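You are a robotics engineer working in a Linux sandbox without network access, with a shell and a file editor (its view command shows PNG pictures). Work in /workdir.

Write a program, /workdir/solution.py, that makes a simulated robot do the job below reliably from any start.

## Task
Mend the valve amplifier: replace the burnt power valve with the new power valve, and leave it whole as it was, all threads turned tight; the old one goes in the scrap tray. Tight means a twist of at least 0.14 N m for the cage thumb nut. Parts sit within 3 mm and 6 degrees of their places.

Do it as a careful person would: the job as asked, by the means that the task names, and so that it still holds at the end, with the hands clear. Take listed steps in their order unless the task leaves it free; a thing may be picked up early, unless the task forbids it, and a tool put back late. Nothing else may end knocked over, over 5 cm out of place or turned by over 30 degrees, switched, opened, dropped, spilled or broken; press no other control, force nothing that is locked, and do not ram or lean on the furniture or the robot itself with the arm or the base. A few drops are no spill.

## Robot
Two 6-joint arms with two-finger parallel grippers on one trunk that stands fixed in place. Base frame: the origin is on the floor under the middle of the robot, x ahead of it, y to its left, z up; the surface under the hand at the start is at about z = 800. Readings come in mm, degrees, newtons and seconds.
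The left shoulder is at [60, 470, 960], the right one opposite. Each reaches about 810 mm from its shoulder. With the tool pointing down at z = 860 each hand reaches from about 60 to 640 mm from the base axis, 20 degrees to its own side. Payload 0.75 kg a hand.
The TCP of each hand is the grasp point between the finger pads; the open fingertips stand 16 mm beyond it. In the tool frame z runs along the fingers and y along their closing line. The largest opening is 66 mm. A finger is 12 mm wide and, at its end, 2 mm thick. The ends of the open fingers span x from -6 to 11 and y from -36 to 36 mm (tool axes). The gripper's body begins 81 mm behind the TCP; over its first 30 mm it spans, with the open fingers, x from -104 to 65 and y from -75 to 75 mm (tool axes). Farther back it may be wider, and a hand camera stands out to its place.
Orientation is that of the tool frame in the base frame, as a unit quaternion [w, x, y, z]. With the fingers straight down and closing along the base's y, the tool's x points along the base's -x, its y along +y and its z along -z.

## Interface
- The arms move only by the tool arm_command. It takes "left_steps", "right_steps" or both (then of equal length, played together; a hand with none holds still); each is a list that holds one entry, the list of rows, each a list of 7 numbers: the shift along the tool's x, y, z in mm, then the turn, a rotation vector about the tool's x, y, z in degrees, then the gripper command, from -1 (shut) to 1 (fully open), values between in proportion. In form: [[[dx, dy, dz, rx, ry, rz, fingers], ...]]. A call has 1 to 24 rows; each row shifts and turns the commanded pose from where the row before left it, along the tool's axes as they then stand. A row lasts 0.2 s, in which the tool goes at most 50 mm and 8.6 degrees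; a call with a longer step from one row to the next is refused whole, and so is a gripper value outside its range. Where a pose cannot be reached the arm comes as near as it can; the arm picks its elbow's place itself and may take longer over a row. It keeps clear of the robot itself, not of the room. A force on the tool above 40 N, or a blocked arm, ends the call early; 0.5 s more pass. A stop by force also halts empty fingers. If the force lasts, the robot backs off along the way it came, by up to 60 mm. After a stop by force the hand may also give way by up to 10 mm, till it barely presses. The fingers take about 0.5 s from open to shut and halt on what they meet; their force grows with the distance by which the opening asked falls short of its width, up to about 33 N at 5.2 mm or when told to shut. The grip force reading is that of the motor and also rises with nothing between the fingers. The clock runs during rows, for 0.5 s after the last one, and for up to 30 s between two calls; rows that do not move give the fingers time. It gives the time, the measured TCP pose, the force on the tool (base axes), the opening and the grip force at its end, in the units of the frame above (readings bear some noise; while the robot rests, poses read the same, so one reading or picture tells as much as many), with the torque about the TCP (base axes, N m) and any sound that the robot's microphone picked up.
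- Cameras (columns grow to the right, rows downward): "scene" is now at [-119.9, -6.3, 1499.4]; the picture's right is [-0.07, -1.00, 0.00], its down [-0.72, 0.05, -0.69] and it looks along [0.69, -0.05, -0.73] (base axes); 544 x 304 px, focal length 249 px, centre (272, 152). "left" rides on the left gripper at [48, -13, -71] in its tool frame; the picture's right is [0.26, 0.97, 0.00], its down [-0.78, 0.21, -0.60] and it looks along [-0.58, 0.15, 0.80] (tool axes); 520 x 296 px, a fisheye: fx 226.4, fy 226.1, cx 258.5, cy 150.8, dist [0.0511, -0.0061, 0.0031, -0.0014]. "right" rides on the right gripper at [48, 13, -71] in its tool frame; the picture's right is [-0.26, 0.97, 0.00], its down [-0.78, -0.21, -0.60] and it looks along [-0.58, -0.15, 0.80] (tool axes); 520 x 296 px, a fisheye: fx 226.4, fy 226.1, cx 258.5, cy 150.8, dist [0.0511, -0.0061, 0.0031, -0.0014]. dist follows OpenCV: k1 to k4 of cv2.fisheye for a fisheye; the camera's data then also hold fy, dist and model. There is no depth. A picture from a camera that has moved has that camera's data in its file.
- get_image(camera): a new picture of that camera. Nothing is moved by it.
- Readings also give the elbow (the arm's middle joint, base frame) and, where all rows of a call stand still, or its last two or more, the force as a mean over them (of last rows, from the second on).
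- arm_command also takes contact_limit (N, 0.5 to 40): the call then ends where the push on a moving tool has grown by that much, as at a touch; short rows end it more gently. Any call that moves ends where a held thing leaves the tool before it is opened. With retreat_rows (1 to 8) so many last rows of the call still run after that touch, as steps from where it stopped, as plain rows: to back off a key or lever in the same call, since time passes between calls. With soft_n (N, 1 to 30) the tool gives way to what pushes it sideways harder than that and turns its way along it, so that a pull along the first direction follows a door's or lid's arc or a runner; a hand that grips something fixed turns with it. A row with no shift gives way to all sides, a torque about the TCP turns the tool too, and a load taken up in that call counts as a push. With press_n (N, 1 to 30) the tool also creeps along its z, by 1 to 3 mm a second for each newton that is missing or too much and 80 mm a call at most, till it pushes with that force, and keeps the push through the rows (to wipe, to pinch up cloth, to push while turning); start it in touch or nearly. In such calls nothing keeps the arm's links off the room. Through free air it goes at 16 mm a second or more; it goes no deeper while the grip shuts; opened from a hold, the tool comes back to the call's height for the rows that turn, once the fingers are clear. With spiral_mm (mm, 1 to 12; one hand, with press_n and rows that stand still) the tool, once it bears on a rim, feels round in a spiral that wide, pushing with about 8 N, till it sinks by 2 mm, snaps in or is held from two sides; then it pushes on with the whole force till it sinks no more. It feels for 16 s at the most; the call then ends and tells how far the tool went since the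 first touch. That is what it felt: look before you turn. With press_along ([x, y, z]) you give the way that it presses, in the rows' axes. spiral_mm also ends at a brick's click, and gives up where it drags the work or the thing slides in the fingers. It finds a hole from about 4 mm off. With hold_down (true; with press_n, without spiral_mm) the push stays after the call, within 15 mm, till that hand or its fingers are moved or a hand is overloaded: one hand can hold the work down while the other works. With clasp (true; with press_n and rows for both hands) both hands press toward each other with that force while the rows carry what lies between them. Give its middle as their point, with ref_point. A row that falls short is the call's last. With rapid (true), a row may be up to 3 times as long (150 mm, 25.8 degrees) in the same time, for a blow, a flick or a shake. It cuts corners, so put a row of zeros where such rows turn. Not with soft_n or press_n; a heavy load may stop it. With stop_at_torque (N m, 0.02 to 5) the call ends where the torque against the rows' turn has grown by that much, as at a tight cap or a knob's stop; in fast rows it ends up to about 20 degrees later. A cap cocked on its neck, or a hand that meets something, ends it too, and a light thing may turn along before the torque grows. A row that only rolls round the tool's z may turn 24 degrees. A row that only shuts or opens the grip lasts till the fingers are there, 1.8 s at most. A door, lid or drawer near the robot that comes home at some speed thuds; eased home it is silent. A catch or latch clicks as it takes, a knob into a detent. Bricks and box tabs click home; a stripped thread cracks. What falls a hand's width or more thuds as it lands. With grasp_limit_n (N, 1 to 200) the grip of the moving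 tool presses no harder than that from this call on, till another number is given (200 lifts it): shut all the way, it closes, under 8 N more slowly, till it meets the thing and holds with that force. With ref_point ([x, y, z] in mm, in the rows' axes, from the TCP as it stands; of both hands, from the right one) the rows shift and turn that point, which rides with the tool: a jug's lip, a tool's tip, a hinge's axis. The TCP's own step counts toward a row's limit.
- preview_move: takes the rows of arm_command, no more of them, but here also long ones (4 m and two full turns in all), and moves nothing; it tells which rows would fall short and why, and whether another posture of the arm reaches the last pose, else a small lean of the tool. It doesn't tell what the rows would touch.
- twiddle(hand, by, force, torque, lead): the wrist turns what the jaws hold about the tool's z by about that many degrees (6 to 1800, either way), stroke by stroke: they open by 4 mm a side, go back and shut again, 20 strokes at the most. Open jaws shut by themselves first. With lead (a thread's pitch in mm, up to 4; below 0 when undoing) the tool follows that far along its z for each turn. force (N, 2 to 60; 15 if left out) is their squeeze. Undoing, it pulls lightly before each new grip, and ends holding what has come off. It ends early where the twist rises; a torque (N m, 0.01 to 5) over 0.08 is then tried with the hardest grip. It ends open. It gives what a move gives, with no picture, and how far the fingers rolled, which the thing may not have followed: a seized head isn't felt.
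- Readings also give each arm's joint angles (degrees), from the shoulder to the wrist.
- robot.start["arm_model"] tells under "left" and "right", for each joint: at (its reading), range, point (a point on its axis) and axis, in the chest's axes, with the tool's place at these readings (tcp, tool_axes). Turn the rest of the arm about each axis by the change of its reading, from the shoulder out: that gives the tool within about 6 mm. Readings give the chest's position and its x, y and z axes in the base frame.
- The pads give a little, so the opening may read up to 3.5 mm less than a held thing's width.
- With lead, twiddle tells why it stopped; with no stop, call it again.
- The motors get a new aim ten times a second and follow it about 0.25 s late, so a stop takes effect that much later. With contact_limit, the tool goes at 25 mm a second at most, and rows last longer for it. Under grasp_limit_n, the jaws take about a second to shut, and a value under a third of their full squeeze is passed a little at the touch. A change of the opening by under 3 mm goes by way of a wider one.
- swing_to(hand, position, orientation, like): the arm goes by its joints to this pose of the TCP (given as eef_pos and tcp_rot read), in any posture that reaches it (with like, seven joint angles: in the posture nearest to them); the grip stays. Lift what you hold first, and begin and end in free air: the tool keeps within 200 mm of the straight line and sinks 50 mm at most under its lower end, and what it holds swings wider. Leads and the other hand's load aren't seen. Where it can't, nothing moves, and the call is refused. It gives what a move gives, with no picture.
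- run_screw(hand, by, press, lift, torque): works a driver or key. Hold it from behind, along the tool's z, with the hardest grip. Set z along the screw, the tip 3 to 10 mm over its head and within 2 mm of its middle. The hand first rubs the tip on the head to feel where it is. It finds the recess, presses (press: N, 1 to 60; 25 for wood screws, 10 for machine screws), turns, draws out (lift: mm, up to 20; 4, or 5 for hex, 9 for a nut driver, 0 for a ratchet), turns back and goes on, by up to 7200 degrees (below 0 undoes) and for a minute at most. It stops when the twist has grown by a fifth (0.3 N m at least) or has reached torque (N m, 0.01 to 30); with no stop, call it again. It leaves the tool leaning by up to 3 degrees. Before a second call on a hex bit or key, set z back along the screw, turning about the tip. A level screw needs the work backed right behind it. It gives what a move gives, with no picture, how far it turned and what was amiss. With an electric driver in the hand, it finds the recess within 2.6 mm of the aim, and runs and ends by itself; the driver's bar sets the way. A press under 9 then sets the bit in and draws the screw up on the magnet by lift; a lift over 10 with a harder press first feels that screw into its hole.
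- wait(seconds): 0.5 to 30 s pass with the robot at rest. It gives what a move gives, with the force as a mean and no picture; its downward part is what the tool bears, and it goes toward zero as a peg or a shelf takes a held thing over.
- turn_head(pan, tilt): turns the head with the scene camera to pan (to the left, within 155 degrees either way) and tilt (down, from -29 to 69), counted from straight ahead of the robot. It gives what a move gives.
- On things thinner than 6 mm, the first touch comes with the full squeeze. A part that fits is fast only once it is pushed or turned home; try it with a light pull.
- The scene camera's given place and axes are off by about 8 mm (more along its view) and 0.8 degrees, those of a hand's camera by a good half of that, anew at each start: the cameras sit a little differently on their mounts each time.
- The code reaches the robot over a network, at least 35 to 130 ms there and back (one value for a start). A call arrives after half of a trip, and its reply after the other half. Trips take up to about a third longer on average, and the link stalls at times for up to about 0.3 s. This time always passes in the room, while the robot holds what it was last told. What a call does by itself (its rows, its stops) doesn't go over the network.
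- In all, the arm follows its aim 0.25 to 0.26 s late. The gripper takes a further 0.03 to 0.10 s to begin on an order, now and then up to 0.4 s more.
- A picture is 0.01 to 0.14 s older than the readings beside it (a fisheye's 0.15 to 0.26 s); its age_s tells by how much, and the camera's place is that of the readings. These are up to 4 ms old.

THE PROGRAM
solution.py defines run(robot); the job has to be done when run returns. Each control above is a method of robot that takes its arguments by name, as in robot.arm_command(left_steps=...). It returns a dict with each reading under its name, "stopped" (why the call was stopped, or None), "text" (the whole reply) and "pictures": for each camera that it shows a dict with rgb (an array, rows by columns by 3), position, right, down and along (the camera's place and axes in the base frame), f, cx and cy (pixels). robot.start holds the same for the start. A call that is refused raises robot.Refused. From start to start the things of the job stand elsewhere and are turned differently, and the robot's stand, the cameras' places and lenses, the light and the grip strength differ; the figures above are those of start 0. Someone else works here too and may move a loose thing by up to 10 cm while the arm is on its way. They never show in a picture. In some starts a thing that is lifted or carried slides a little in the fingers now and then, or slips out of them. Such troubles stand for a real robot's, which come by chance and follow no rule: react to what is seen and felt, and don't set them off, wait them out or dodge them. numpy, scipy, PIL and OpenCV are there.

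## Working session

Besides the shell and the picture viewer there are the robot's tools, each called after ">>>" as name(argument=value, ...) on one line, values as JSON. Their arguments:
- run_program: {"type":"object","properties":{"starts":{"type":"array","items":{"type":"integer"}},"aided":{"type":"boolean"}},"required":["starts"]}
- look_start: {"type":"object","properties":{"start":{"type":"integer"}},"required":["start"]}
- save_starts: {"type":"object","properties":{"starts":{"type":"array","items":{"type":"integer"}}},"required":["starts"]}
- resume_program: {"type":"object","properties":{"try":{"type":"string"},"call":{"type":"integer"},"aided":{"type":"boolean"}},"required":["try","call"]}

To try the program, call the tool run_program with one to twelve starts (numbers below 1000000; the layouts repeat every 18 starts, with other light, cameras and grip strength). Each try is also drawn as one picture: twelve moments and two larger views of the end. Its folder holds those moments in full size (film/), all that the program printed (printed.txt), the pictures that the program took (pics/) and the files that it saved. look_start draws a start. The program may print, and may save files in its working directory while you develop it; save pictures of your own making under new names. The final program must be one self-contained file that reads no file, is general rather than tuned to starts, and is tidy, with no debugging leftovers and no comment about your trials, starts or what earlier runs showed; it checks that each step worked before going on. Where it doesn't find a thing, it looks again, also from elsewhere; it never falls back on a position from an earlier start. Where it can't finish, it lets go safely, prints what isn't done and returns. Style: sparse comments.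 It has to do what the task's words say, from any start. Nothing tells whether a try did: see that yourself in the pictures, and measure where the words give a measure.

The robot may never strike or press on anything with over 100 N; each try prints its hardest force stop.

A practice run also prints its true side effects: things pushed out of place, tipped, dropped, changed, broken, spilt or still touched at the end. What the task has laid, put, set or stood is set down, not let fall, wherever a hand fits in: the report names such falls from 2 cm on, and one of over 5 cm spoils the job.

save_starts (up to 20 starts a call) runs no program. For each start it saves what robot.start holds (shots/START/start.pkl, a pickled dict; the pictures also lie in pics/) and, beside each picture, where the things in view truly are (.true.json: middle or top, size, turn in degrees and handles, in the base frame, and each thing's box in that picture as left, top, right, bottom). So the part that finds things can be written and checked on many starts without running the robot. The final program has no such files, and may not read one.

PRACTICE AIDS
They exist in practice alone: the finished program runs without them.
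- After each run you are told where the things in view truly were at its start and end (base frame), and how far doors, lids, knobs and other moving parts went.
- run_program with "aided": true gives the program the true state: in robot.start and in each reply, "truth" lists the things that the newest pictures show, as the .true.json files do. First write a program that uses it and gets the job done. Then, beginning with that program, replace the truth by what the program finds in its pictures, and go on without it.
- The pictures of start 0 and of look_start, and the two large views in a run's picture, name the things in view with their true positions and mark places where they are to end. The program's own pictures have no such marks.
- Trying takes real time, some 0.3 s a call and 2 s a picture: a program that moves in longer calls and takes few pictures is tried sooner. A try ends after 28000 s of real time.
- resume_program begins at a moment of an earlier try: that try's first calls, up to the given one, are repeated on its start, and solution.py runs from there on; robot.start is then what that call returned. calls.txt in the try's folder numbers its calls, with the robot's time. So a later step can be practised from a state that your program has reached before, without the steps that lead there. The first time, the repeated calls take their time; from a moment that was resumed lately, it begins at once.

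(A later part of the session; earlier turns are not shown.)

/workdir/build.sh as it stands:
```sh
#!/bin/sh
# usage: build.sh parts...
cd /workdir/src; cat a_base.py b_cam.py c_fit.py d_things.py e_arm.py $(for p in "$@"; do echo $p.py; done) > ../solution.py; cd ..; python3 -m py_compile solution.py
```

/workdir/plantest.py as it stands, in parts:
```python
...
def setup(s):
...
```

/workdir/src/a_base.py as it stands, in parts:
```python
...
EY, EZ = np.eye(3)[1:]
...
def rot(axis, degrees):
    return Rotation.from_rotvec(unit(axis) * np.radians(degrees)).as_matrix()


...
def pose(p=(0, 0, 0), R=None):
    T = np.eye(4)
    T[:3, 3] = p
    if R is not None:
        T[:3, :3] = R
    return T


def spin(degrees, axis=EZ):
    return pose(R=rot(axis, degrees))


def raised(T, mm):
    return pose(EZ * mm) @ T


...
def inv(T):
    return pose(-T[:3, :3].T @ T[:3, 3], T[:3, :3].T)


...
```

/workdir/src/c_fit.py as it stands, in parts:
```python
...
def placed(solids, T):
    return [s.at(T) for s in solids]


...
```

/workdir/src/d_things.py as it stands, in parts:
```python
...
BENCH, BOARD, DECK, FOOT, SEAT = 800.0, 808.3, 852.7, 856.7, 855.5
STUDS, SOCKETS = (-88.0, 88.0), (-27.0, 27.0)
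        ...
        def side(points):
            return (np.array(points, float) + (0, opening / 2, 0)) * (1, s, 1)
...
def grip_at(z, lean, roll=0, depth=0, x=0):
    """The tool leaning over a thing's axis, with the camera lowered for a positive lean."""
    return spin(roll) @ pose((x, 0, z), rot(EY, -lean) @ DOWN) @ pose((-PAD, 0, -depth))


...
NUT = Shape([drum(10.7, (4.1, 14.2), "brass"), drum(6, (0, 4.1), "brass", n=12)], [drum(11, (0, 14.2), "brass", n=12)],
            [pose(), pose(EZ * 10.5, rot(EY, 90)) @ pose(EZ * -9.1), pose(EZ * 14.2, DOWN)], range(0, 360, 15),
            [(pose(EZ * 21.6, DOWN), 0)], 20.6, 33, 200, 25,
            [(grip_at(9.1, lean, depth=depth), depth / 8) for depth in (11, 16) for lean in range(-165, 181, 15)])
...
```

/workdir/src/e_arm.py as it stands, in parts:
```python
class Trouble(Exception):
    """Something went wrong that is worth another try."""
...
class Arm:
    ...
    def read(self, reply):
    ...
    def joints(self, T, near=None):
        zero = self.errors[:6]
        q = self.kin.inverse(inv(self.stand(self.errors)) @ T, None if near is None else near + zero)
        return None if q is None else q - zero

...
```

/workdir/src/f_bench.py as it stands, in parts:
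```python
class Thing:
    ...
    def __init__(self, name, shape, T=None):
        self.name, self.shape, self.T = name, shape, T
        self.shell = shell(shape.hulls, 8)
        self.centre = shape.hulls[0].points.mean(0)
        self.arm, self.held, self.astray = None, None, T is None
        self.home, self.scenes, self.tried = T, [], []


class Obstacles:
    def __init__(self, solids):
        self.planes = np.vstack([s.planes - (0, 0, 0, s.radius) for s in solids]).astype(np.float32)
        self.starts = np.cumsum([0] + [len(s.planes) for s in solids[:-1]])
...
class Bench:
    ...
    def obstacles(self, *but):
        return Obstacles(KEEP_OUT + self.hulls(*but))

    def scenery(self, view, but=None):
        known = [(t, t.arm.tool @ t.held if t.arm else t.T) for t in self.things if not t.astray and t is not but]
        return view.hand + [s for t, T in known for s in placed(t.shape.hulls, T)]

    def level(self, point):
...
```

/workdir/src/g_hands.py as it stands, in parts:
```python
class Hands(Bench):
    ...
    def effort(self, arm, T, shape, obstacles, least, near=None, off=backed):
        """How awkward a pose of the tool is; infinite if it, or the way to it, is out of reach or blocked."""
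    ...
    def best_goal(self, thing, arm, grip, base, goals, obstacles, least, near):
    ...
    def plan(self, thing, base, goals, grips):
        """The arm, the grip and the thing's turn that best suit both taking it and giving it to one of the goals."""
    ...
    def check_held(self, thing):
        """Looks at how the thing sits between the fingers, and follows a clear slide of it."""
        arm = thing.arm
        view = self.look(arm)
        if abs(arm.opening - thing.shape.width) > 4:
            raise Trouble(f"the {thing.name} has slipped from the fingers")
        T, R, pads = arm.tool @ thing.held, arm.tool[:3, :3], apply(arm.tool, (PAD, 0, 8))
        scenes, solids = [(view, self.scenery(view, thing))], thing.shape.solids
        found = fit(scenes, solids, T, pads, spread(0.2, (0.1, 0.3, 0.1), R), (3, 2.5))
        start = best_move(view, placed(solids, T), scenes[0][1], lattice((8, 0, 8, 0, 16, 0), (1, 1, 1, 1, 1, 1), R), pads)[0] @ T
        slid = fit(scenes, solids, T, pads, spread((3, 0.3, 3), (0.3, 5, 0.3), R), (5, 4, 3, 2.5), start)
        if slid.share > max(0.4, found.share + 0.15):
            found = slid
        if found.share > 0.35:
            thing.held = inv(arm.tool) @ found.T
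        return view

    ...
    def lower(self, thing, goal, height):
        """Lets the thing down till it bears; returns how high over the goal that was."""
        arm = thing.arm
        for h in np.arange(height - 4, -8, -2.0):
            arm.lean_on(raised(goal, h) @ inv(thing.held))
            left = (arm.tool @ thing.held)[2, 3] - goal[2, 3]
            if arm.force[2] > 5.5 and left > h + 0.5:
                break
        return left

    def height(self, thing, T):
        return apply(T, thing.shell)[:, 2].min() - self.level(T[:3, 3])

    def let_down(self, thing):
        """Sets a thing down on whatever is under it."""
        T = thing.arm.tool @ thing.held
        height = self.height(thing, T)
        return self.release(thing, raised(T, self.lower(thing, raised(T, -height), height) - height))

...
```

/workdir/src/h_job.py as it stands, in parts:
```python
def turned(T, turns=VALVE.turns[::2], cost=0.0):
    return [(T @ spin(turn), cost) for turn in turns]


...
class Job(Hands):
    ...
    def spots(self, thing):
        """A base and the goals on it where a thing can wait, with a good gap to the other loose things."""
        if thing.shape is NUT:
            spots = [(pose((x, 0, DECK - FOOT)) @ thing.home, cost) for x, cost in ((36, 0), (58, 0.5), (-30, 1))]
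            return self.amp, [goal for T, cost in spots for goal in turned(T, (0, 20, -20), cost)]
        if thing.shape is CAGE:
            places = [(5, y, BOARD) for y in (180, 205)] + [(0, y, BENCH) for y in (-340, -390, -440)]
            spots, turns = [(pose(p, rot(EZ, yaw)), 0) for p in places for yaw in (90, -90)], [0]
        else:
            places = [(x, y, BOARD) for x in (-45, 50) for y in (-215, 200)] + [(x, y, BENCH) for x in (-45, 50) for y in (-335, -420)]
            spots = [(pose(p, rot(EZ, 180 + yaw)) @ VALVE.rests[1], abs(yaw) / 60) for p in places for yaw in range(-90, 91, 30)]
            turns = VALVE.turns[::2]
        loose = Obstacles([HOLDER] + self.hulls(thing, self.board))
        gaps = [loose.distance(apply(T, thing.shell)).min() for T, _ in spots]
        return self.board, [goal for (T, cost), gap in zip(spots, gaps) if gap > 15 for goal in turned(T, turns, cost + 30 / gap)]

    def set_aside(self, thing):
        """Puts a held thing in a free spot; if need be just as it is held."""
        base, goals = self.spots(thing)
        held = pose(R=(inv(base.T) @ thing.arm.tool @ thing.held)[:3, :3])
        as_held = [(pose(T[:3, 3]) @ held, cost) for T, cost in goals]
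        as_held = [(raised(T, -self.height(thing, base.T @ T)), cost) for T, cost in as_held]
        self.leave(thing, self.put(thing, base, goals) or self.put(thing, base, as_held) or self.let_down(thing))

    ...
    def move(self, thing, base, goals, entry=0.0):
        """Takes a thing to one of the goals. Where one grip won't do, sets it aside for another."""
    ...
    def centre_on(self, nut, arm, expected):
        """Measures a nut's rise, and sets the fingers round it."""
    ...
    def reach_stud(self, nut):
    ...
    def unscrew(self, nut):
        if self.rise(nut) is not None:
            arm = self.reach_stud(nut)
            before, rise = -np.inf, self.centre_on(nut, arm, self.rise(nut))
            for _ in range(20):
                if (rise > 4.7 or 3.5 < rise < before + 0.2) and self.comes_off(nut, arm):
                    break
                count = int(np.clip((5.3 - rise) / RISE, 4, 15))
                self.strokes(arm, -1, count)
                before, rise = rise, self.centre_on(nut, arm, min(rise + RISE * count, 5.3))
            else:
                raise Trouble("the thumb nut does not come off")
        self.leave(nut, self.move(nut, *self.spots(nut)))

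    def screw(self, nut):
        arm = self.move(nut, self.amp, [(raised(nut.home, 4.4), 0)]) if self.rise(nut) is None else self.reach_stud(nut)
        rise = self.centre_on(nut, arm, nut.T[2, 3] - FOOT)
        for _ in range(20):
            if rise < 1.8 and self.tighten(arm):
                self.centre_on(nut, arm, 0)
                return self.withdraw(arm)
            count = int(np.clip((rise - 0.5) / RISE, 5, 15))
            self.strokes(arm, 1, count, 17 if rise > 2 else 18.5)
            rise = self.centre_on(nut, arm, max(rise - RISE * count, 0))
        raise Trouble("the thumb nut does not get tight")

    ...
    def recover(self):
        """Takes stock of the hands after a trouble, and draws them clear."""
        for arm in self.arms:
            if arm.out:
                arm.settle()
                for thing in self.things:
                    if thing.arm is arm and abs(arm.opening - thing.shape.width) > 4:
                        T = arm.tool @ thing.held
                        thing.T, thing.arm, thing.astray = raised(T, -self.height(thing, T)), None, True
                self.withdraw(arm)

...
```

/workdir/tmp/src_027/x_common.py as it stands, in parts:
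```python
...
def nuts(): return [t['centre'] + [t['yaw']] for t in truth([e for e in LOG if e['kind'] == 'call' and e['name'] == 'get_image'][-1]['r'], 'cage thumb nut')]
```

```bash
cd /workdir; export OMP_NUM_THREADS=1; grep -n "tool @ t.held\|tool @ thing.held" src/[fgh]_*.py | cut -c1-170; python3 - <<'E'
def sub(f,a,b,n=1):
    s=open(f).read(); assert s.count(a)==n,(f,a,s.count(a)); open(f,'w').write(s.replace(a,b))
sub('src/f_bench.py','''        self.home, self.scenes, self.tried = T, [], []
''','''        self.home, self.scenes, self.tried = T, [], []

    @property
    def now(self):
        return self.arm.tool @ self.held if self.arm else self.T
''')
sub('src/f_bench.py','''        known = [(t, t.arm.tool @ t.held if t.arm else t.T) for t in self.things if not t.astray and t is not but]
        return view.hand + [s for t, T in known for s in placed(t.shape.hulls, T)]
''','''        return view.hand + [s for t in self.things if not t.astray and t is not but for s in placed(t.shape.hulls, t.now)]
''')
sub('src/g_hands.py','T, R, pads = arm.tool @ thing.held,','T, R, pads = thing.now,')
sub('src/g_hands.py','left = (arm.tool @ thing.held)[2, 3] - goal[2, 3]','left = thing.now[2, 3] - goal[2, 3]')
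sub('src/g_hands.py','T = thing.arm.tool @ thing.held\n','T = thing.now\n')
sub('src/h_job.py','(inv(base.T) @ thing.arm.tool @ thing.held)','(inv(base.T) @ thing.now)')
sub('src/h_job.py','''                        T = arm.tool @ thing.held
                        thing.T, thing.arm, thing.astray = raised(T, -self.height(thing, T)), None, True
''','''                        thing.T, thing.arm, thing.astray = raised(thing.now, -self.height(thing, thing.now)), None, True
''')
sub('src/h_job.py','''            return self.amp, [goal for T, cost in spots for goal in turned(T, (0, 20, -20), cost)]
''','''            if thing.now[2, 2] > 0.9:
                return self.amp, [goal for T, cost in spots for goal in turned(T, (0, 20, -20), cost)]
            # A nut that has tipped over is set upright, if need be by way of its side.
            rests = [(NUT.rests[0], 0)] + turned(NUT.rests[1], (0, 180), 5)
            return self.amp, [(T @ spin(yaw) @ rest, cost + more) for T, cost in spots for yaw in NUT.turns for rest, more in rests]
''')
E
cat > t_tip3.py <<'E'
from plantest import *
rng=np.random.default_rng(1)
def chain(j,nut):
    o=[]
    for _ in range(4):
        p=j.plan(nut,*j.spots(nut),NUT.grips+NUT.spares)
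        if not p: return o+['NONE']
        arm,grip,T,least=p; base,goals=j.spots(nut)
        c,g=j.best_goal(nut,arm,grip,base.T,goals,j.obstacles(nut),0.4,arm.joints(T@grip))
        tilt=lambda T:np.degrees(np.arccos(-T[2,2]))
        o.append('%s%s %.0f>%.0f d%.0f x%.0f'%(arm.side[0],'' if least==1 else '!',tilt(T@grip),tilt(g@grip),(inv(grip)@[0,0,9.1,1])[2],g[0,3])); nut.T=g
        if g[2,2]>0.9: return o
    return o+['LOOP']
for s in [int(a) for a in sys.argv[1:]]:
    j,c=setup(s); t0=time.time()
    for k in (0,1):
        for kind in (1,2):
            for nut,y in zip(j.nuts,STUDS): nut.T=pose((36,y,DECK))
            nut=j.nuts[k]; p=(rng.choice([-1,1])*rng.uniform(24,38),STUDS[k]+rng.uniform(-12,6)*np.sign(STUDS[k]),DECK); yaw=rng.uniform(0,360)
            nut.T=pose(p,rot(EZ,yaw))@NUT.rests[kind]; t0=time.time()
            print(s,c[:2],'nut',k,['','side','inv'][kind],np.round(p[:2]),'%.0f'%yaw,chain(j,nut),'%.0fs'%(time.time()-t0),flush=True)
E
time python3 t_tip3.py 0 1 5 12 17
```

```text
src/f_bench.py:55:        known = [(t, t.arm.tool @ t.held if t.arm else t.T) for t in self.things if not t.astray and t is not but]
src/g_hands.py:74:        T, R, pads = arm.tool @ thing.held, arm.tool[:3, :3], apply(arm.tool, (PAD, 0, 8))
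src/g_hands.py:156:            left = (arm.tool @ thing.held)[2, 3] - goal[2, 3]
src/g_hands.py:166:        T = thing.arm.tool @ thing.held
src/h_job.py:71:        held = pose(R=(inv(base.T) @ thing.arm.tool @ thing.held)[:3, :3])
src/h_job.py:253:                        T = arm.tool @ thing.held
0 [355.  80.] nut 0 side [-37. -79.] 342 ['r 33>60 d16 x36'] 4s
0 [355.  80.] nut 0 inv [ 28. -84.] 298 ['r 30>60 d16 x28', 'r 60>60 d11 x28', 'r 60>60 d11 x28', 'r 60>60 d11 x28', 'LOOP'] 13s
0 [355.  80.] nut 1 side [-32.  76.] 271 ['l 15>15 d11 x34', 'l 15>15 d11 x34', 'l 15>15 d11 x34', 'l 15>15 d11 x34', 'LOOP'] 13s
0 [355.  80.] nut 1 inv [-32.  82.] 284 ['l 30>60 d16 x28', 'l 21>75 d16 x36'] 6s
1 [405. 180.] nut 0 side [-30. -78.] 145 ['l 47>45 d16 x36'] 2s
1 [405. 180.] nut 0 inv [-27. -81.] 270 ['r 30>60 d16 x34', 'r 45>45 d11 x34', 'r 45>45 d11 x34', 'r 45>45 d11 x34', 'LOOP'] 9s
1 [405. 180.] nut 1 side [-31.  94.] 346 ['l 21>15 d11 x34', 'l 15>15 d11 x34', 'l 15>15 d11 x34', 'l 15>15 d11 x34', 'LOOP'] 17s
1 [405. 180.] nut 1 inv [-34.  86.] 100 ['l 30>60 d16 x30', 'l 21>75 d16 x-30'] 8s
5 [405. -20.] nut 0 side [ 38. -85.] 42 ['r 33>30 d16 x36', 'r 30>30 d11 x36', 'r 30>30 d11 x36', 'r 30>30 d11 x36', 'LOOP'] 18s
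5 [405. -20.] nut 0 inv [-33. -90.] 221 ['r 30>60 d16 x34', 'r 30>30 d11 x36', 'r 30>30 d11 x36', 'r 30>30 d11 x36', 'LOOP'] 18s
5 [405. -20.] nut 1 side [25. 86.] 165 ['l 75>15 d16 x36'] 5s
5 [405. -20.] nut 1 inv [25. 88.] 307 ['l! 30>60 d16 x28', 'l 60>60 d11 x28', 'l 60>60 d11 x28', 'l 60>60 d11 x28', 'LOOP'] 17s
12 [455. 180.] nut 0 side [-28. -91.] 183 ['l 60>30 d11 x36'] 8s
12 [455. 180.] nut 0 inv [ 31. -90.] 53 ['r 45>45 d16 x31', 'r 45>45 d11 x31', 'r 45>45 d11 x31', 'r 45>45 d11 x31', 'LOOP'] 11s
12 [455. 180.] nut 1 side [34. 90.] 69 ['l 15>75 d11 x-30'] 4s
12 [455. 180.] nut 1 inv [35. 79.] 29 ['l 30>60 d16 x28', 'l 21>75 d16 x-30'] 9s
17 [355. -20.] nut 0 side [-36. -92.] 170 ['r 60>30 d11 x36'] 9s
17 [355. -20.] nut 0 inv [ 28. -76.] 232 ['r 30>60 d16 x28', 'r 21>75 d16 x36'] 7s
17 [355. -20.] nut 1 side [-36.  81.] 77 ['l 30>60 d11 x36'] 5s
17 [355. -20.] nut 1 inv [33. 90.] 347 ['l 30>60 d16 x28', 'l 21>75 d16 x36'] 9s
real	3m14.690s
user	3m5.202s
sys	0m0.222s
```

```bash
cd /workdir; export OMP_NUM_THREADS=1; python3 - <<'E'
def sub(f,a,b,n=1):
    s=open(f).read(); assert s.count(a)==n,(f,a,s.count(a)); open(f,'w').write(s.replace(a,b))
sub('src/h_job.py','''            if thing.now[2, 2] > 0.9:
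                return self.amp, [goal for T, cost in spots for goal in turned(T, (0, 20, -20), cost)]
            # A nut that has tipped over is set upright, if need be by way of its side.
            rests = [(NUT.rests[0], 0)] + turned(NUT.rests[1], (0, 180), 5)
            return self.amp, [(T @ spin(yaw) @ rest, cost + more) for T, cost in spots for yaw in NUT.turns for rest, more in rests]
''','''            # A nut that has tipped over is set upright; from its head, by way of its side.
            up = thing.now[2, 2]
            rests = [NUT.rests[1] @ spin(turn) for turn in (0, 180)] if up < -0.7 else NUT.rests[:1]
            yaws = (0, 20, -20) if up > 0.9 else NUT.turns
            return self.amp, [(T @ spin(yaw) @ rest, cost) for T, cost in spots for yaw in yaws for rest in rests]
''')
E
time python3 t_tip3.py 0 1 5 12 17 9
```

```text
0 [355.  80.] nut 0 side [-37. -79.] 342 ['r 33>60 d16 x36'] 4s
0 [355.  80.] nut 0 inv [ 28. -84.] 298 ['r 30>60 d16 x28', 'NONE'] 8s
0 [355.  80.] nut 1 side [-32.  76.] 271 ['NONE'] 6s
0 [355.  80.] nut 1 inv [-32.  82.] 284 ['l 30>60 d16 x28', 'l 21>75 d16 x36'] 6s
1 [405. 180.] nut 0 side [-30. -78.] 145 ['l 47>45 d16 x36'] 2s
1 [405. 180.] nut 0 inv [-27. -81.] 270 ['r 30>60 d16 x34', 'NONE'] 6s
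1 [405. 180.] nut 1 side [-31.  94.] 346 ['l! 33>75 d16 x-30'] 3s
1 [405. 180.] nut 1 inv [-34.  86.] 100 ['l 30>60 d16 x30', 'l 21>75 d16 x-30'] 4s
5 [405. -20.] nut 0 side [ 38. -85.] 42 ['NONE'] 4s
5 [405. -20.] nut 0 inv [-33. -90.] 221 ['r 30>60 d16 x34', 'NONE'] 7s
5 [405. -20.] nut 1 side [25. 86.] 165 ['l 75>15 d16 x36'] 2s
5 [405. -20.] nut 1 inv [25. 88.] 307 ['l! 30>60 d16 x28', 'NONE'] 7s
12 [455. 180.] nut 0 side [-28. -91.] 183 ['l 60>30 d11 x36'] 5s
12 [455. 180.] nut 0 inv [ 31. -90.] 53 ['r 45>45 d16 x31', 'NONE'] 5s
12 [455. 180.] nut 1 side [34. 90.] 69 ['l 15>75 d11 x-30'] 3s
12 [455. 180.] nut 1 inv [35. 79.] 29 ['l 30>60 d16 x28', 'l 21>75 d16 x-30'] 6s
17 [355. -20.] nut 0 side [-36. -92.] 170 ['r 60>30 d11 x36'] 7s
17 [355. -20.] nut 0 inv [ 28. -76.] 232 ['r 30>60 d16 x28', 'r 21>75 d16 x36'] 6s
17 [355. -20.] nut 1 side [-36.  81.] 77 ['l 30>60 d11 x36'] 5s
17 [355. -20.] nut 1 inv [33. 90.] 347 ['l 30>60 d16 x28', 'l 21>75 d16 x36'] 6s
9 [355. 180.] nut 0 side [ 31. -92.] 152 ['NONE'] 5s
9 [355. 180.] nut 0 inv [-32. -76.] 242 ['l 30>60 d16 x28', 'l 21>75 d16 x-30'] 6s
9 [355. 180.] nut 1 side [-36.  92.] 238 ['l 52>45 d16 x36'] 3s
9 [355. 180.] nut 1 inv [27. 90.] 76 ['l 30>60 d16 x30', 'l 21>75 d16 x-30'] 5s
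real	2m4.035s
user	2m2.777s
sys	0m0.228s
```

```bash
cd /workdir; export OMP_NUM_THREADS=1; cat > t_tip4.py <<'E'
from plantest import *
for s in [int(a) for a in sys.argv[1:]]:
    j,c=setup(s)
    for k in (0,1):
        for nut,y in zip(j.nuts,STUDS): nut.T=pose((36,y,DECK))
        nut=j.nuts[k]; obs=j.obstacles(nut); base,goals=j.spots(nut); goals=[(pose((x,STUDS[k],DECK),rot(EZ,yaw)),0) for x in (36,58,-30) for yaw in range(0,360,30)]
        grips=[grip_at(9.1,lean,depth=d) for lean in (15,30,45,60,-15,-30,-45) for d in (11,16)]
        ok={(a.side,i):j.best_goal(nut,a,g,base.T,goals,obs,1.0,None)[0] for a in j.arms for i,g in enumerate(grips)}
        row=''
        for x in (36,58,-30):
            for yaw in range(0,360,30):
                T=pose((x,STUDS[k],DECK),rot(EZ,yaw))@NUT.rests[1]
                b=min([ok[a.side,i]+j.effort(a,T@spin(t)@g,NUT,obs,1.0) for a in j.arms for i,g in enumerate(grips) if ok[a.side,i]<9 for t in (0,180)]+[np.inf])
                row+='.' if b==np.inf else '%d'%min(9,b*2)
            row+='  '
        print('%2d'%s,c[:2],'nut',k,row,flush=True)
E
time python3 t_tip4.py 0 1 2 3 5 9 10 12 17 | sort -k5,5 -s
```

```text
 0 [355.  80.] nut 0 .......2222.  .......2222.  .....222.222  
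 1 [405. 180.] nut 0 .......222..  .......222..  .....212222.  
 2 [355.  30.] nut 0 .......22222  .......22222  .....2227222  
 3 [405. 130.] nut 0 .......2223.  .......222..  .....212422.  
 5 [405. -20.] nut 0 .......22222  .......2222.  .....2122222  
 9 [355. 180.] nut 0 .......2223.  .......222..  .....222222.  
10 [405.  30.] nut 0 .......2222.  .......2222.  .....2122222  
12 [455. 180.] nut 0 .......223..  .......224..  .....21222..  
17 [355. -20.] nut 0 .......22222  .......22222  .....2222222  
 0 [355.  80.] nut 1 .23222......  .2.322......  .3222222....  
 1 [405. 180.] nut 1 .2232.......  .23324......  .2222422....  
 2 [355.  30.] nut 1 .3.222......  .3.322......  .3222222....  
 3 [405. 130.] nut 1 .22224......  .2332.......  .3222322....  
 5 [405. -20.] nut 1 ...322......  ....22......  ..222212....  
 9 [355. 180.] nut 1 .2232.......  .2332.......  .2222322....  
10 [405.  30.] nut 1 .3.222......  ...322......  .3222212....  
12 [455. 180.] nut 1 .23323......  .33323......  .2222.22....  
17 [355. -20.] nut 1 ...322......  ....22......  ..224222....  
real	0m52.145s
user	0m51.844s
sys	0m0.280s
```

```bash
cd /workdir; export OMP_NUM_THREADS=1; python3 - <<'E'
def sub(f,a,b,n=1):
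    s=open(f).read(); assert s.count(a)==n,(f,a,s.count(a)); open(f,'w').write(s.replace(a,b))
sub('src/h_job.py','''            # A nut that has tipped over is set upright; from its head, by way of its side.
            up = thing.now[2, 2]
            rests = [NUT.rests[1] @ spin(turn) for turn in (0, 180)] if up < -0.7 else NUT.rests[:1]
            yaws = (0, 20, -20) if up > 0.9 else NUT.turns
            return self.amp, [(T @ spin(yaw) @ rest, cost) for T, cost in spots for yaw in yaws for rest in rests]
''','''            if thing.now[2, 2] > 0.9:
                return self.amp, [goal for T, cost in spots for goal in turned(T, (0, 20, -20), cost)]
            # A tipped nut is set upright, or else on its side with its top facing away from the cage, for another grip.
            rests = [(spin(yaw), 0) for yaw in range(0, 360, 30)]
            for yaw in range(-180, 180, 30):
                rests += turned(spin(yaw - 150 * np.sign(thing.home[1, 3])) @ NUT.rests[1], (0, 180), 3 + abs(yaw) / 30)
            return self.amp, [(T @ rest, cost + more) for T, cost in spots for rest, more in rests]
''')
E
time python3 t_tip3.py 0 1 5 12 17 9
```

```text
0 [355.  80.] nut 0 side [-37. -79.] 342 ['r 47>45 d16 x36'] 3s
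0 [355.  80.] nut 0 inv [ 28. -84.] 298 ['r 30>60 d16 x-38', 'r 45>45 d11 x36'] 4s
0 [355.  80.] nut 1 side [-32.  76.] 271 ['l 15>15 d11 x44', 'l 30>30 d11 x44', 'l 30>30 d11 x44', 'l 30>30 d11 x44', 'LOOP'] 9s
0 [355.  80.] nut 1 inv [-32.  82.] 284 ['l 30>60 d16 x-38', 'l 45>45 d11 x36'] 5s
1 [405. 180.] nut 0 side [-30. -78.] 145 ['l 47>45 d16 x36'] 1s
1 [405. 180.] nut 0 inv [-27. -81.] 270 ['l 30>60 d16 x-38', 'l 21>75 d16 x-30'] 4s
1 [405. 180.] nut 1 side [-31.  94.] 346 ['l 15>0 d11 x36', 'l 15>75 d11 x-30'] 5s
1 [405. 180.] nut 1 inv [-34.  86.] 100 ['l 45>45 d16 x44', 'l 30>30 d11 x44', 'l 30>30 d11 x44', 'l 30>30 d11 x44', 'LOOP'] 7s
5 [405. -20.] nut 0 side [ 38. -85.] 42 ['r 15>0 d16 x36', 'r 45>45 d11 x36'] 4s
5 [405. -20.] nut 0 inv [-33. -90.] 221 ['r 30>60 d16 x-38', 'r 45>45 d11 x36'] 5s
5 [405. -20.] nut 1 side [25. 86.] 165 ['l 75>15 d16 x36'] 2s
5 [405. -20.] nut 1 inv [25. 88.] 307 ['l! 30>60 d16 x-38', 'l 33>60 d16 x36'] 5s
12 [455. 180.] nut 0 side [-28. -91.] 183 ['l 45>45 d11 x36'] 3s
12 [455. 180.] nut 0 inv [ 31. -90.] 53 ['l 30>60 d16 x-38', 'l 15>0 d16 x-25', 'r 45>45 d11 x36'] 5s
12 [455. 180.] nut 1 side [34. 90.] 69 ['l 15>75 d11 x-30'] 2s
12 [455. 180.] nut 1 inv [35. 79.] 29 ['l 15>75 d16 x-38', 'l 45>45 d11 x36'] 4s
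17 [355. -20.] nut 0 side [-36. -92.] 170 ['r 60>30 d11 x36'] 3s
17 [355. -20.] nut 0 inv [ 28. -76.] 232 ['r 30>60 d16 x44', 'r 45>45 d11 x44', 'r 45>45 d11 x44', 'r 45>45 d11 x44', 'LOOP'] 8s
17 [355. -20.] nut 1 side [-36.  81.] 77 ['l 30>60 d11 x36'] 2s
17 [355. -20.] nut 1 inv [33. 90.] 347 ['l 15>75 d16 x-38', 'l 33>60 d16 x36'] 4s
9 [355. 180.] nut 0 side [ 31. -92.] 152 ['l 15>0 d16 x-25', 'l 30>60 d11 x36'] 5s
9 [355. 180.] nut 0 inv [-32. -76.] 242 ['l 30>60 d16 x-38', 'r 33>60 d16 x36'] 5s
9 [355. 180.] nut 1 side [-36.  92.] 238 ['l 52>45 d16 x36'] 3s
9 [355. 180.] nut 1 inv [27. 90.] 76 ['l 45>45 d16 x44', 'l 30>30 d11 x44', 'l 30>30 d11 x44', 'l 30>30 d11 x44', 'LOOP'] 7s
real	1m48.887s
user	1m48.634s
sys	0m0.224s
```

```bash
cd /workdir; export OMP_NUM_THREADS=1; sed -i 's|(0, 180), 3 + abs(yaw) / 30)|(0, 180), 3 + abs(yaw) / 10)|' src/h_job.py; time python3 t_tip3.py 0 1 5 12 17 9 2 3 10| grep -c "x[-0-9]*'\]"; python3 t_tip3.py 0 1 5 12 17 9 2 3 10| grep 'LOOP\|NONE'
```

```text
33
17 [355. -20.] nut 0 inv [ 28. -76.] 232 ['r 30>60 d16 x44', 'r 45>45 d11 x44', 'r 45>45 d11 x44', 'r 45>45 d11 x44', 'LOOP'] 8s
2 [355.  30.] nut 0 inv [ 29. -82.] 249 ['r 45>45 d16 x44', 'r 30>30 d11 x44', 'r 30>30 d11 x44', 'r 30>30 d11 x44', 'LOOP'] 8s
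3 [405. 130.] nut 0 side [ 34. -88.] 155 ['NONE'] 3s
real	2m24.881s
user	2m24.582s
sys	0m0.273s
```

```bash
cd /workdir; export OMP_NUM_THREADS=1; grep -v ' look ' runs/043_start243/notes.txt | grep -B12 -A12 "tight')" | sed 's/  */ /g' | cut -c1-150 | head -10; grep -v ' look ' runs/043_start243/notes.txt | sed 's/  */ /g' | cut -c1-130 | sed -n 1,90p
```

```text
== [365] t=0 step 10 screw a thumb nut on tight
 [365] plan(thumb nut amplifier) -> (left T[ 0. 0. 21.6]/[ 0. 180. 0.] T[ 32.92 -87.78 852.7 ]/[-0. 0. 89.2] 1.00) T=T[ 32.92 -87.
 [369] check(thumb nut ) -> None T=T[ 32.36 -88.03 852.71]/[-0. 0. 89.1] fit 27 0.87 slid 0.81 [0.06 0. ]
 [374] check(thumb nut 1.50) -> None T=T[ 32.59 -88.11 852.72]/[-0. 0. 89.1] fit 38 0.88 slid 0.91 [0.09 0. ]
 [379] close(thumb nut left) -> None held=T[ 0.24 0. 22.51]/[ 0.1 -179.9 0.2] F [ 1.3 0.2 -0.2] o 20.4
 [382] check_held(thumb nut) -> held=T[ 0.25 -0.03 22.47]/[ 0.1 -179.9 0.2] F [ 2.5 -2.9 -0.3] o 20.4 fit 40 1.0 slid 0.98 [1.53 0
DROP at T[ 29.34 -87.57 893.42]/[ 0.1 0.2 89.2]
 [387] check_held !! Trouble('the thumb nut has slipped from the fingers')
 [387] put !! Trouble('the thumb nut has slipped from the fingers')
 [389] recover() -> None
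== [389] t=872 step 10 screw a thumb nut on tight
 [396] confirm(thumb nut) -> True T=T[ 29.09 -88.14 852.71]/[ 0. -0. -0.]
 [396] find(thumb nut) -> None T=T[ 29.09 -88.14 852.71]/[ 0. -0. -0.]
 [396] plan(thumb nut amplifier) -> (left T[ 0. 0. 21.6]/[ 0. 180. 0.] T[ 29.09 -88.14 852.71]/[ 0. -0. 90.] 1.00) T=T[ 29.09 -88.
 [399] check(thumb nut ) -> None T=T[ 28.91 -87.95 852.73]/[ 0. -0. 89.9] fit 25 0.81 slid 0.74 [0.62 0. ]
 [402] check(thumb nut 1.50) -> None T=T[ 28.78 -87.7 852.74]/[ 0. -0. 89.9] fit 37 0.86 slid 0.84 [0.16 0. ]
 [404] close(thumb nut left) -> None held=T[-0.18 0. 21.99]/[ -0.1 -179.9 0.1] F [-0.1 -0.6 -0.7] o 20.4
 [407] check_held(thumb nut) -> held=T[-0.18 -0.04 21.95]/[ -0.1 -179.9 0.1] F [ 2.6 -2.7 -0.2] o 20.4 fit 40 1.0 slid 1.0 [1.39 0
 [409] check_held(thumb nut) -> held=T[-0.14 -0.02 21.96]/[ -0.1 -179.9 0.1] F [-2.4 2.6 -1.3] o 20.4 fit 38 0.95 slid 0.95 [1.2 0
 [413] check_held(thumb nut) -> held=T[-0.13 -0.02 21.94]/[ -0.1 -179.9 0.1] F [-1.7 1.8 -0.4] o 20.4 fit 40 1.0 slid 1.0 [1.13 0.
 [417] lower(thumb nut 4) -> -0.11 held=T[-0.13 -0.02 21.94]/[ -0.1 -179.9 0.1] F [-2.1 5.8 11.3] o 20.3
 [418] put(thumb nut amplifier 0.00) -> left T=T[ -3.17 -87.79 861.1 ]/[ 0. 0. 89.1]
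 [423] centre_on(thumb nut left 4.40) -> 5.54 T=T[ -2.75 -88.04 862.24]/[ 0. 0. 89.1]
 [431] centre_on(thumb nut left 4.64) -> 4.76 T=T[ -2.95 -88.11 861.46]/[ 0. -0. 89.1]
 [439] centre_on(thumb nut left 3.86) -> 3.83 T=T[ -3.43 -88.27 860.53]/[-0. -0. 89.]
 [447] centre_on(thumb nut left 2.93) -> 2.94 T=T[ -3.79 -88.23 859.64]/[-0. -0. 88.9]
 [455] centre_on(thumb nut left 2.04) -> 1.98 T=T[ -3.95 -88.29 858.68]/[ 0. -0. 88.8]
 [465] centre_on(thumb nut left 1.08) -> 1.11 T=T[ -4.45 -88.35 857.81]/[ 0. -0. 88.8]
 [475] centre_on(thumb nut left 0.21) -> 1.18 T=T[ -5.34 -88.12 857.88]/[-0. -0. 88.6]
 [483] centre_on(thumb nut left 0.28) -> 0.98 T=T[ -6.07 -88.3 857.68]/[-0. -0. 88.4]
 [493] centre_on(thumb nut left 0.08) -> 0.88 T=T[ -7.02 -88.2 857.58]/[-0. -0. 88.2]
 [500] centre_on(thumb nut left 0.04) -> 0.84 T=T[ -7.89 -88.1 857.54]/[-0. -0. 88.]
 [508] centre_on(thumb nut left 0.00) -> 1.06 T=T[ -8.43 -88.15 857.76]/[-0. -0. 87.8]
 [516] centre_on(thumb nut left 0.16) -> 1.28 T=T[ -8.91 -87.81 857.98]/[-0. -0. 87.6]
 [524] centre_on(thumb nut left 0.38) -> 0.93 T=T[ -9.38 -87.74 857.63]/[-0. -0. 87.4]
 [534] centre_on(thumb nut left 0.03) -> 1.23 T=T[ -9.86 -87.38 857.93]/[-0. -0. 87.2]
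 [542] centre_on(thumb nut left 0.33) -> 1.39 T=T[-10.29 -86.98 858.09]/[-0. -0. 87.1]
 [550] centre_on(thumb nut left 0.49) -> 1.43 T=T[-10.48 -86.64 858.13]/[-0. 0. 86.9]
 [558] centre_on(thumb nut left 0.53) -> 1.18 T=T[-10.9 -86.41 857.88]/[-0. -0. 86.7]
 [566] centre_on(thumb nut left 0.28) -> 1.20 T=T[-11.2 -86.2 857.9]/[-0. -0. 86.6]
 [574] centre_on(thumb nut left 0.30) -> 1.03 T=T[-11.52 -85.76 857.73]/[-0. 0. 86.5]
 [588] centre_on(thumb nut left 0.13) -> 0.92 T=T[-11.81 -85.52 857.62]/[-0. 0. 86.3]
 [596] centre_on(thumb nut left 0.02) -> 0.80 T=T[-12.61 -85.35 857.5 ]/[-0. -0. 86.1]
 [598] recover() -> None
== [598] t=1549 step 10 screw a thumb nut on tight
 [601] check(thumb nut ) -> None T=T[-12.45 -84.93 857.5 ]/[-0. -0. 86.1] fit 28 0.88 slid 0.94 [0.11 0. ]
 [604] check(thumb nut 1.50) -> None T=T[-12.41 -85.05 857.5 ]/[-0. -0. 86.] fit 38 0.88 slid 0.84 [0.25 0. ]
 [609] centre_on(thumb nut left 0.80) -> 0.89 T=T[-12.38 -85.25 857.59]/[ 0. 0. 86.]
 [619] centre_on(thumb nut left 0.05) -> 1.07 T=T[-13.6 -85.19 857.77]/[-0. -0. 85.8]
 [627] centre_on(thumb nut left 0.17) -> 1.06 T=T[-14.18 -85.03 857.76]/[-0. -0. 85.6]
 [636] centre_on(thumb nut left 0.16) -> 0.82 T=T[-14.9 -84.88 857.52]/[-0. -0. 85.4]
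 [646] centre_on(thumb nut left 0.04) -> 1.10 T=T[-16.19 -84.85 857.8 ]/[-0. -0. 85.3]
 [653] centre_on !! Trouble('the thumb nut is not on its stud')
 [655] recover() -> None
== [655] t=1719 step 10 screw a thumb nut on tight
 [662] confirm(thumb nut) -> True T=T[-17.06 -83.76 856.86]/[-0. -0. 85.1]
 [662] find(thumb nut) -> None T=T[-17.06 -83.76 856.86]/[-0. -0. 85.1]
 [665] check(thumb nut ) -> None T=T[-16.96 -83.88 856.88]/[-0. -0. 84.9] fit 24 0.77 slid 0.84 [0.23 0. ]
 [668] check(thumb nut 1.50) -> None T=T[-17.16 -83.78 856.9 ]/[-0. -0. 84.7] fit 37 0.86 slid 0.88 [0.12 0. ]
 [677] centre_on(thumb nut left 0.20) -> 0.72 T=T[-17.42 -84.28 857.42]/[-0. -0. 84.5]
 [683] tighten(left) -> True
 [685] centre_on(thumb nut left 0) -> 1.01 T=T[-17.31 -84.14 857.71]/[ 0. 0. 84.4]
 [688] recover() -> None
calls 689 cpu 12.298622866 clock 1771.1
```

```bash
cd /workdir; export OMP_NUM_THREADS=1; python3 - <<'E'
def sub(f,a,b,n=1):
    s=open(f).read(); assert s.count(a)==n,(f,a,s.count(a)); open(f,'w').write(s.replace(a,b))
sub('src/h_job.py','for _ in range(20):','for _ in range(12):',2)
sub('src/h_job.py','''        arm = self.move(nut, self.amp, [(raised(nut.home, 4.4), 0)]) if self.rise(nut) is None else self.reach_stud(nut)
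        rise = self.centre_on(nut, arm, nut.T[2, 3] - FOOT)
''','''        loose = self.rise(nut) is None
        arm = self.move(nut, self.amp, [(raised(nut.home, 4.4), 0)]) if loose else self.reach_stud(nut)
        rise = self.centre_on(nut, arm, nut.T[2, 3] - FOOT)
        if loose and rise < -1:
            nut.T = self.amp.T @ nut.home @ NUT.rests[2]
            raise Trouble("the thumb nut is upside down")
''')
E
./build.sh f_bench g_hands h_job x_log; echo '["052_start1122", 434, 11]' > resume.json
```

```text
(no output)
```

>>> resume_program(try="052_start1122", call=434)

```text
start 1122: the program ran to its end; ended at 1364 s after 192 calls; force stops 0; side effects: none; picture: runs/053_start1122/film.png
truly, at the start (base frame, mm): valve cage middle [355.0, 80.0, 900.0], turned -90.0 degrees; power valve middle [355.0, 107.0, 895.0], turned -90.0 degrees; power valve middle [490.0, -17.0, 839.0], turned 122.0 degrees; cage thumb nut middle [355.0, 168.0, 864.0], turned -90.0 degrees; cage thumb nut middle [355.0, -8.0, 864.0], turned -90.0 degrees; burnt power valve middle [355.0, 53.0, 895.0], turned -90.0 degrees; scrap tray top [320.0, -120.0, 813.0], turned -90.0 degrees; scrap tray middle [320.0, -120.0, 821.0], turned -90.0 degrees; valve amplifier middle [375.0, 80.0, 854.0], turned -90.0 degrees; amplifier service board middle [360.0, 80.0, 812.0], turned -90.0 degrees; guitar bridge middle [530.0, -25.0, 806.0], turned -90.0 degrees; pick punch lever middle [553.0, -250.0, 880.0], turned to -0.0 degrees (shut 0.0, open 10.0); plastic card middle [540.0, -140.0, 801.0], turned -89.0 degrees; pickup bobbin middle [525.0, 90.0, 807.0], turned -87.0 degrees; brass slide middle [600.0, -25.0, 825.0], turned -90.0 degrees; cell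 tester middle [550.0, 230.0, 814.0], turned -90.0 degrees
truly, at the end (base frame, mm): valve cage middle [353.0, 79.0, 900.0], turned -90.0 degrees; power valve middle [353.0, 106.0, 895.0], turned -90.0 degrees; power valve middle [353.0, 52.0, 895.0], turned 145.0 degrees; cage thumb nut middle [389.0, 166.0, 860.0], turned -45.0 degrees; cage thumb nut middle [354.0, -9.0, 864.0], turned -14.0 degrees; burnt power valve middle [319.0, -119.0, 827.0], turned -179.0 degrees; scrap tray top [320.0, -120.0, 813.0], turned -90.0 degrees; amplifier leaflet middle [347.0, 577.0, 933.0], turned -89.0 degrees; scrap tray middle [320.0, -120.0, 821.0], turned -90.0 degrees; pick punch lever middle [553.0, -250.0, 880.0], turned to -0.0 degrees (shut 0.0, open 10.0); valve amplifier middle [373.0, 79.0, 854.0], turned -90.0 degrees; jack plug middle [518.0, 390.0, 807.0], turned -90.0 degrees; jack plug middle [518.0, 350.0, 807.0], turned -90.0 degrees
truly, parts that move: pick punch lever turns from 0 (shut) to 10 (open) degrees: -0 at the start, -0 to -0 on the way, -0 at the end; cell tester test button slides from 0 (shut) to 3 (open) mm: -0 at the start, -0 to -0 on the way, -0 at the end
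Trying again, as the thumb nut needs another grip.
Trying again, as the thumb nut needs another grip.
```

```bash
cd /workdir; grep -v ' look ' runs/053*/notes.txt | sed 's/  */ /g' | cut -c1-190 | head -50; echo '["051_start1122", 427, 11]' > resume.json
```

```text
== [434] t=0 step 10 screw a thumb nut on tight
 [441] confirm(thumb nut) -> True T=T[ 16.13 -89.89 864.32]/[ 2.6 90.2 -2.7]
 [441] find(thumb nut) -> None T=T[ 16.13 -89.89 864.32]/[ 2.6 90.2 -2.7]
 [441] plan(thumb nut amplifier) -> None T=T[ 16.13 -89.89 864.32]/[ 2.6 90.2 -2.7]
 [441] plan(thumb nut amplifier) -> (right T[16. 0. 5.8]/[ -0. -90. -0.] T[ 16.13 -89.89 864.32]/[-120.4 19.4 -121. ] 1.00) T=T[ 16.13 -89.89 864.32]/[ 2.6 90.2 -2.7]
 [444] check(thumb nut ) -> None T=T[ 16.3 -89.7 864.24]/[-120.6 20.4 -121.6] fit 24 0.96 slid 0.96 [0.24 1.32] m 0.66
 [447] check(thumb nut 1.50) -> None T=T[ 16.41 -89.44 864.23]/[-120.7 21. -121.9] fit 31 0.84 slid 0.89 [0.1 1.46] m 0.73
 [450] close(thumb nut right) -> None held=T[17.37 0.05 6.08]/[ 0.1 -89.8 0.2] F [ 0.3 0.2 -0.2] o 19.6
 [452] check_held(thumb nut) -> held=T[17.37 0.03 6.09]/[ 0.1 -89.9 0.2] F [-0.4 -2. -1.6] o 19.3 fit 24 0.73 slid 0.68 [0.19 0.81]
 [453] hop(right) -> False
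 [456] check_held(thumb nut) -> held=T[17.38 0.02 6.07]/[ 0.1 -89.9 0.2] F [ 0.7 0. -0.1] o 19.3 fit 19 0.61 slid 0.61 [0.05 0.46]
 [459] check_held(thumb nut) -> held=T[17.37 0. 6.08]/[ 0.1 -89.9 0.2] F [2. 2.9 0.3] o 19.3 fit 21 0.68 slid 0.69 [0.1 0.23]
 [466] lower(thumb nut 4) -> 0.89 held=T[17.37 0. 6.08]/[ 0.1 -89.9 0.2] F [-0.7 1.4 11.6] o 19.3
 [467] put(thumb nut amplifier) -> right T=T[-26.81 -81.52 863.2 ]/[ 47.1 -80.8 47.1]
 [469] check(thumb nut ) -> None T=T[-29.03 -80.47 863.22]/[ 47.5 -80.6 47.6] fit 19 0.76 slid 0.77 [0.04 0.25] m 0.51
 [471] recover() -> None
== [471] t=1039 step 10 screw a thumb nut on tight
 [471] plan(thumb nut amplifier) -> None T=T[-29.03 -80.47 863.22]/[ 47.5 -80.6 47.6]
 [471] plan(thumb nut amplifier) -> (right T[11.18 0. 11.74]/[ -0. -120. -0.] T[-29.03 -80.47 863.22]/[ 47.5 -80.6 47.6] 1.00) T=T[-29.03 -80.47 863.22]/[ 47.5 -80.6 47.6]
 [473] check(thumb nut ) -> None T=T[-29.37 -79.95 863.33]/[ 47.6 -80.5 47.6] fit 25 0.78 slid 0.88 [0.17 0.56] m 0.5
 [478] check(thumb nut 1.50) -> None T=T[-29.47 -80.04 863.54]/[ 47.2 -80.6 47.3] fit 31 0.78 slid 0.74 [0.97 8.03] m 0.2
 [486] close(thumb nut right) -> None held=T[10.35 -0.02 12.07]/[ -0.1 -120. -0.1] F [-0.1 -0.4 -0.5] o 20.4
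 [488] check_held(thumb nut) -> held=T[10.35 -0.05 12.07]/[ -0.1 -120. -0.1] F [-0.4 0.6 -2.8] o 20.4 fit 18 0.51 slid 0.57 [0.15 0.69]
 [489] hop(right) -> False
 [492] check_held(thumb nut) -> held=T[12.1 -0.19 11.58]/[ -0.1 -120.7 -0.1] F [-2.4 -0.5 -0.5] o 20.4 fit 3 0.08 slid 0.97 [1.98 0.67]
 [494] check_held(thumb nut) -> held=T[12.13 -0.22 11.56]/[ -0.1 -120.7 -0.1] F [0.3 0.3 0. ] o 20.4 fit 35 0.95 slid 0.95 [0.12 0.53]
 [498] lower(thumb nut 4) -> 0.36 held=T[12.13 -0.22 11.56]/[ -0.1 -120.7 -0.1] F [ 1.3 -0.9 5.8] o 20.4
 [499] put(thumb nut amplifier) -> right T=T[ 35.32 -89.16 852.7 ]/[ 0. 0. -59.6]
 [501] check(thumb nut ) -> None T=T[ 35.72 -88.43 852.7 ]/[ -0. 0. -59.5] fit 32 0.97 slid 0.97 [0.02 0. ] m 0.82
 [503] recover() -> None
== [503] t=1092 step 10 screw a thumb nut on tight
 [503] plan(thumb nut amplifier) -> (right T[ 0. 0. 21.6]/[ 0. 180. 0.] T[ 35.72 -88.43 852.7 ]/[ 0. 0. 90.5] 1.00) T=T[ 35.72 -88.43 852.7 ]/[ -0. 0. -59.5]
 [506] check(thumb nut ) -> None T=T[ 36.02 -87.1 852.71]/[ 0. 0. 90.5] fit 15 0.54 slid 0.89 [0.92 0. ] m 0.8
 [509] check(thumb nut 1.50) -> None T=T[ 36.08 -87.19 852.71]/[ 0. 0. 90.5] fit 36 0.92 slid 0.92 [0.08 0. ] m 0.85
 [513] close(thumb nut right) -> None held=T[ 0.3 -0. 21.85]/[ 0.3 179.9 -0. ] F [ 1.2 0.6 -0.3] o 20.4
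 [515] check_held(thumb nut) -> held=T[ 0.4 -0.01 21.92]/[ 0.3 179.8 -0. ] F [-0.8 -1.4 -2. ] o 20.4 fit 27 0.79 slid 0.79 [1.09 0.31]
 [530] hop(right) -> True
 [531] check_held(thumb nut) -> held=T[ 0.5 -0.02 21.97]/[ 0.3 179.8 -0. ] F [1.2 1. 0.5] o 20.4 fit 31 0.91 slid 0.82 [0.93 0.36]
 [534] check_held(thumb nut) -> held=T[ 0.56 -0.04 21.99]/[ 0.3 179.8 -0. ] F [-2.8 -3.4 -1.4] o 20.4 fit 33 0.97 slid 0.91 [0.95 0.55]
 [537] lower(thumb nut 4) -> 0.01 held=T[ 0.56 -0.04 21.99]/[ 0.3 179.8 -0. ] F [ 1.1 2.1 10.7] o 20.4
 [538] put(thumb nut amplifier 0.00) -> right T=T[ -0.99 -89.3 861.1 ]/[ 0. 0. 90.5]
 [542] centre_on(thumb nut right 4.40) -> 5.21 T=T[ -0.92 -89.46 861.91]/[ 0. -0. 90.4]
 [551] centre_on(thumb nut right 4.31) -> 4.54 T=T[ -0.93 -89.34 861.24]/[ 0. 0. 90.5]
 [559] centre_on(thumb nut right 3.64) -> 3.41 T=T[ -1.19 -89.42 860.11]/[-0. -0. 90.4]
 [567] centre_on(thumb nut right 2.51) -> 2.69 T=T[ -1.3 -89.42 859.39]/[-0. -0. 90.4]
 [577] centre_on(thumb nut right 1.79) -> 1.71 T=T[ -1.32 -89.46 858.41]/[-0. -0. 90.4]
 [587] tighten(right) -> False
 [595] centre_on(thumb nut right 0.81) -> 0.56 T=T[ -1.34 -89.6 857.26]/[-0. -0. 90.4]
 [605] tighten(right) -> False
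 [610] centre_on(thumb nut right 0.26) -> 0.47 T=T[ -1.73 -89.6 857.17]/[-0. -0. 90.3]
```

>>> resume_program(try="051_start1122", call=427)

```text
start 1122: the program ran to its end; ended at 1492 s after 267 calls; force stops 0; side effects: none; picture: runs/054_start1122/film.png
truly, at the start (base frame, mm): valve cage middle [355.0, 80.0, 900.0], turned -90.0 degrees; power valve middle [355.0, 107.0, 895.0], turned -90.0 degrees; power valve middle [490.0, -17.0, 839.0], turned 122.0 degrees; cage thumb nut middle [355.0, 168.0, 864.0], turned -90.0 degrees; cage thumb nut middle [355.0, -8.0, 864.0], turned -90.0 degrees; burnt power valve middle [355.0, 53.0, 895.0], turned -90.0 degrees; scrap tray top [320.0, -120.0, 813.0], turned -90.0 degrees; scrap tray middle [320.0, -120.0, 821.0], turned -90.0 degrees; valve amplifier middle [375.0, 80.0, 854.0], turned -90.0 degrees; amplifier service board middle [360.0, 80.0, 812.0], turned -90.0 degrees; guitar bridge middle [530.0, -25.0, 806.0], turned -90.0 degrees; pick punch lever middle [553.0, -250.0, 880.0], turned to -0.0 degrees (shut 0.0, open 10.0); plastic card middle [540.0, -140.0, 801.0], turned -89.0 degrees; pickup bobbin middle [525.0, 90.0, 807.0], turned -87.0 degrees; brass slide middle [600.0, -25.0, 825.0], turned -90.0 degrees; cell tester middle [550.0, 230.0, 814.0], turned -90.0 degrees
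truly, at the end (base frame, mm): valve cage middle [352.0, 79.0, 900.0], turned -91.0 degrees; power valve middle [352.0, 106.0, 895.0], turned -91.0 degrees; power valve middle [352.0, 52.0, 895.0], turned 144.0 degrees; cage thumb nut middle [389.0, 166.0, 860.0], turned -46.0 degrees; cage thumb nut middle [351.0, -9.0, 864.0], turned -173.0 degrees; burnt power valve middle [319.0, -119.0, 827.0], turned -179.0 degrees; scrap tray top [320.0, -120.0, 813.0], turned -90.0 degrees; amplifier leaflet middle [347.0, 577.0, 933.0], turned -89.0 degrees; scrap tray middle [320.0, -120.0, 821.0], turned -90.0 degrees; pick punch lever middle [553.0, -250.0, 880.0], turned to -0.0 degrees (shut 0.0, open 10.0); valve amplifier middle [372.0, 78.0, 854.0], turned -91.0 degrees; jack plug middle [518.0, 390.0, 807.0], turned -90.0 degrees; jack plug middle [518.0, 350.0, 807.0], turned -90.0 degrees
truly, parts that move: pick punch lever turns from 0 (shut) to 10 (open) degrees: -0 at the start, -0 to -0 on the way, -0 at the end; cell tester test button slides from 0 (shut) to 3 (open) mm: -0 at the start, -0 to -0 on the way, -0 at the end
Trying again, as the thumb nut is not where it was.
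Trying again, as the thumb nut needs another grip.
Trying again, as the right hand was stopped: stopped in row 1 (right hand): the held thing left the tool; the commanded pose is now the measured one.
```

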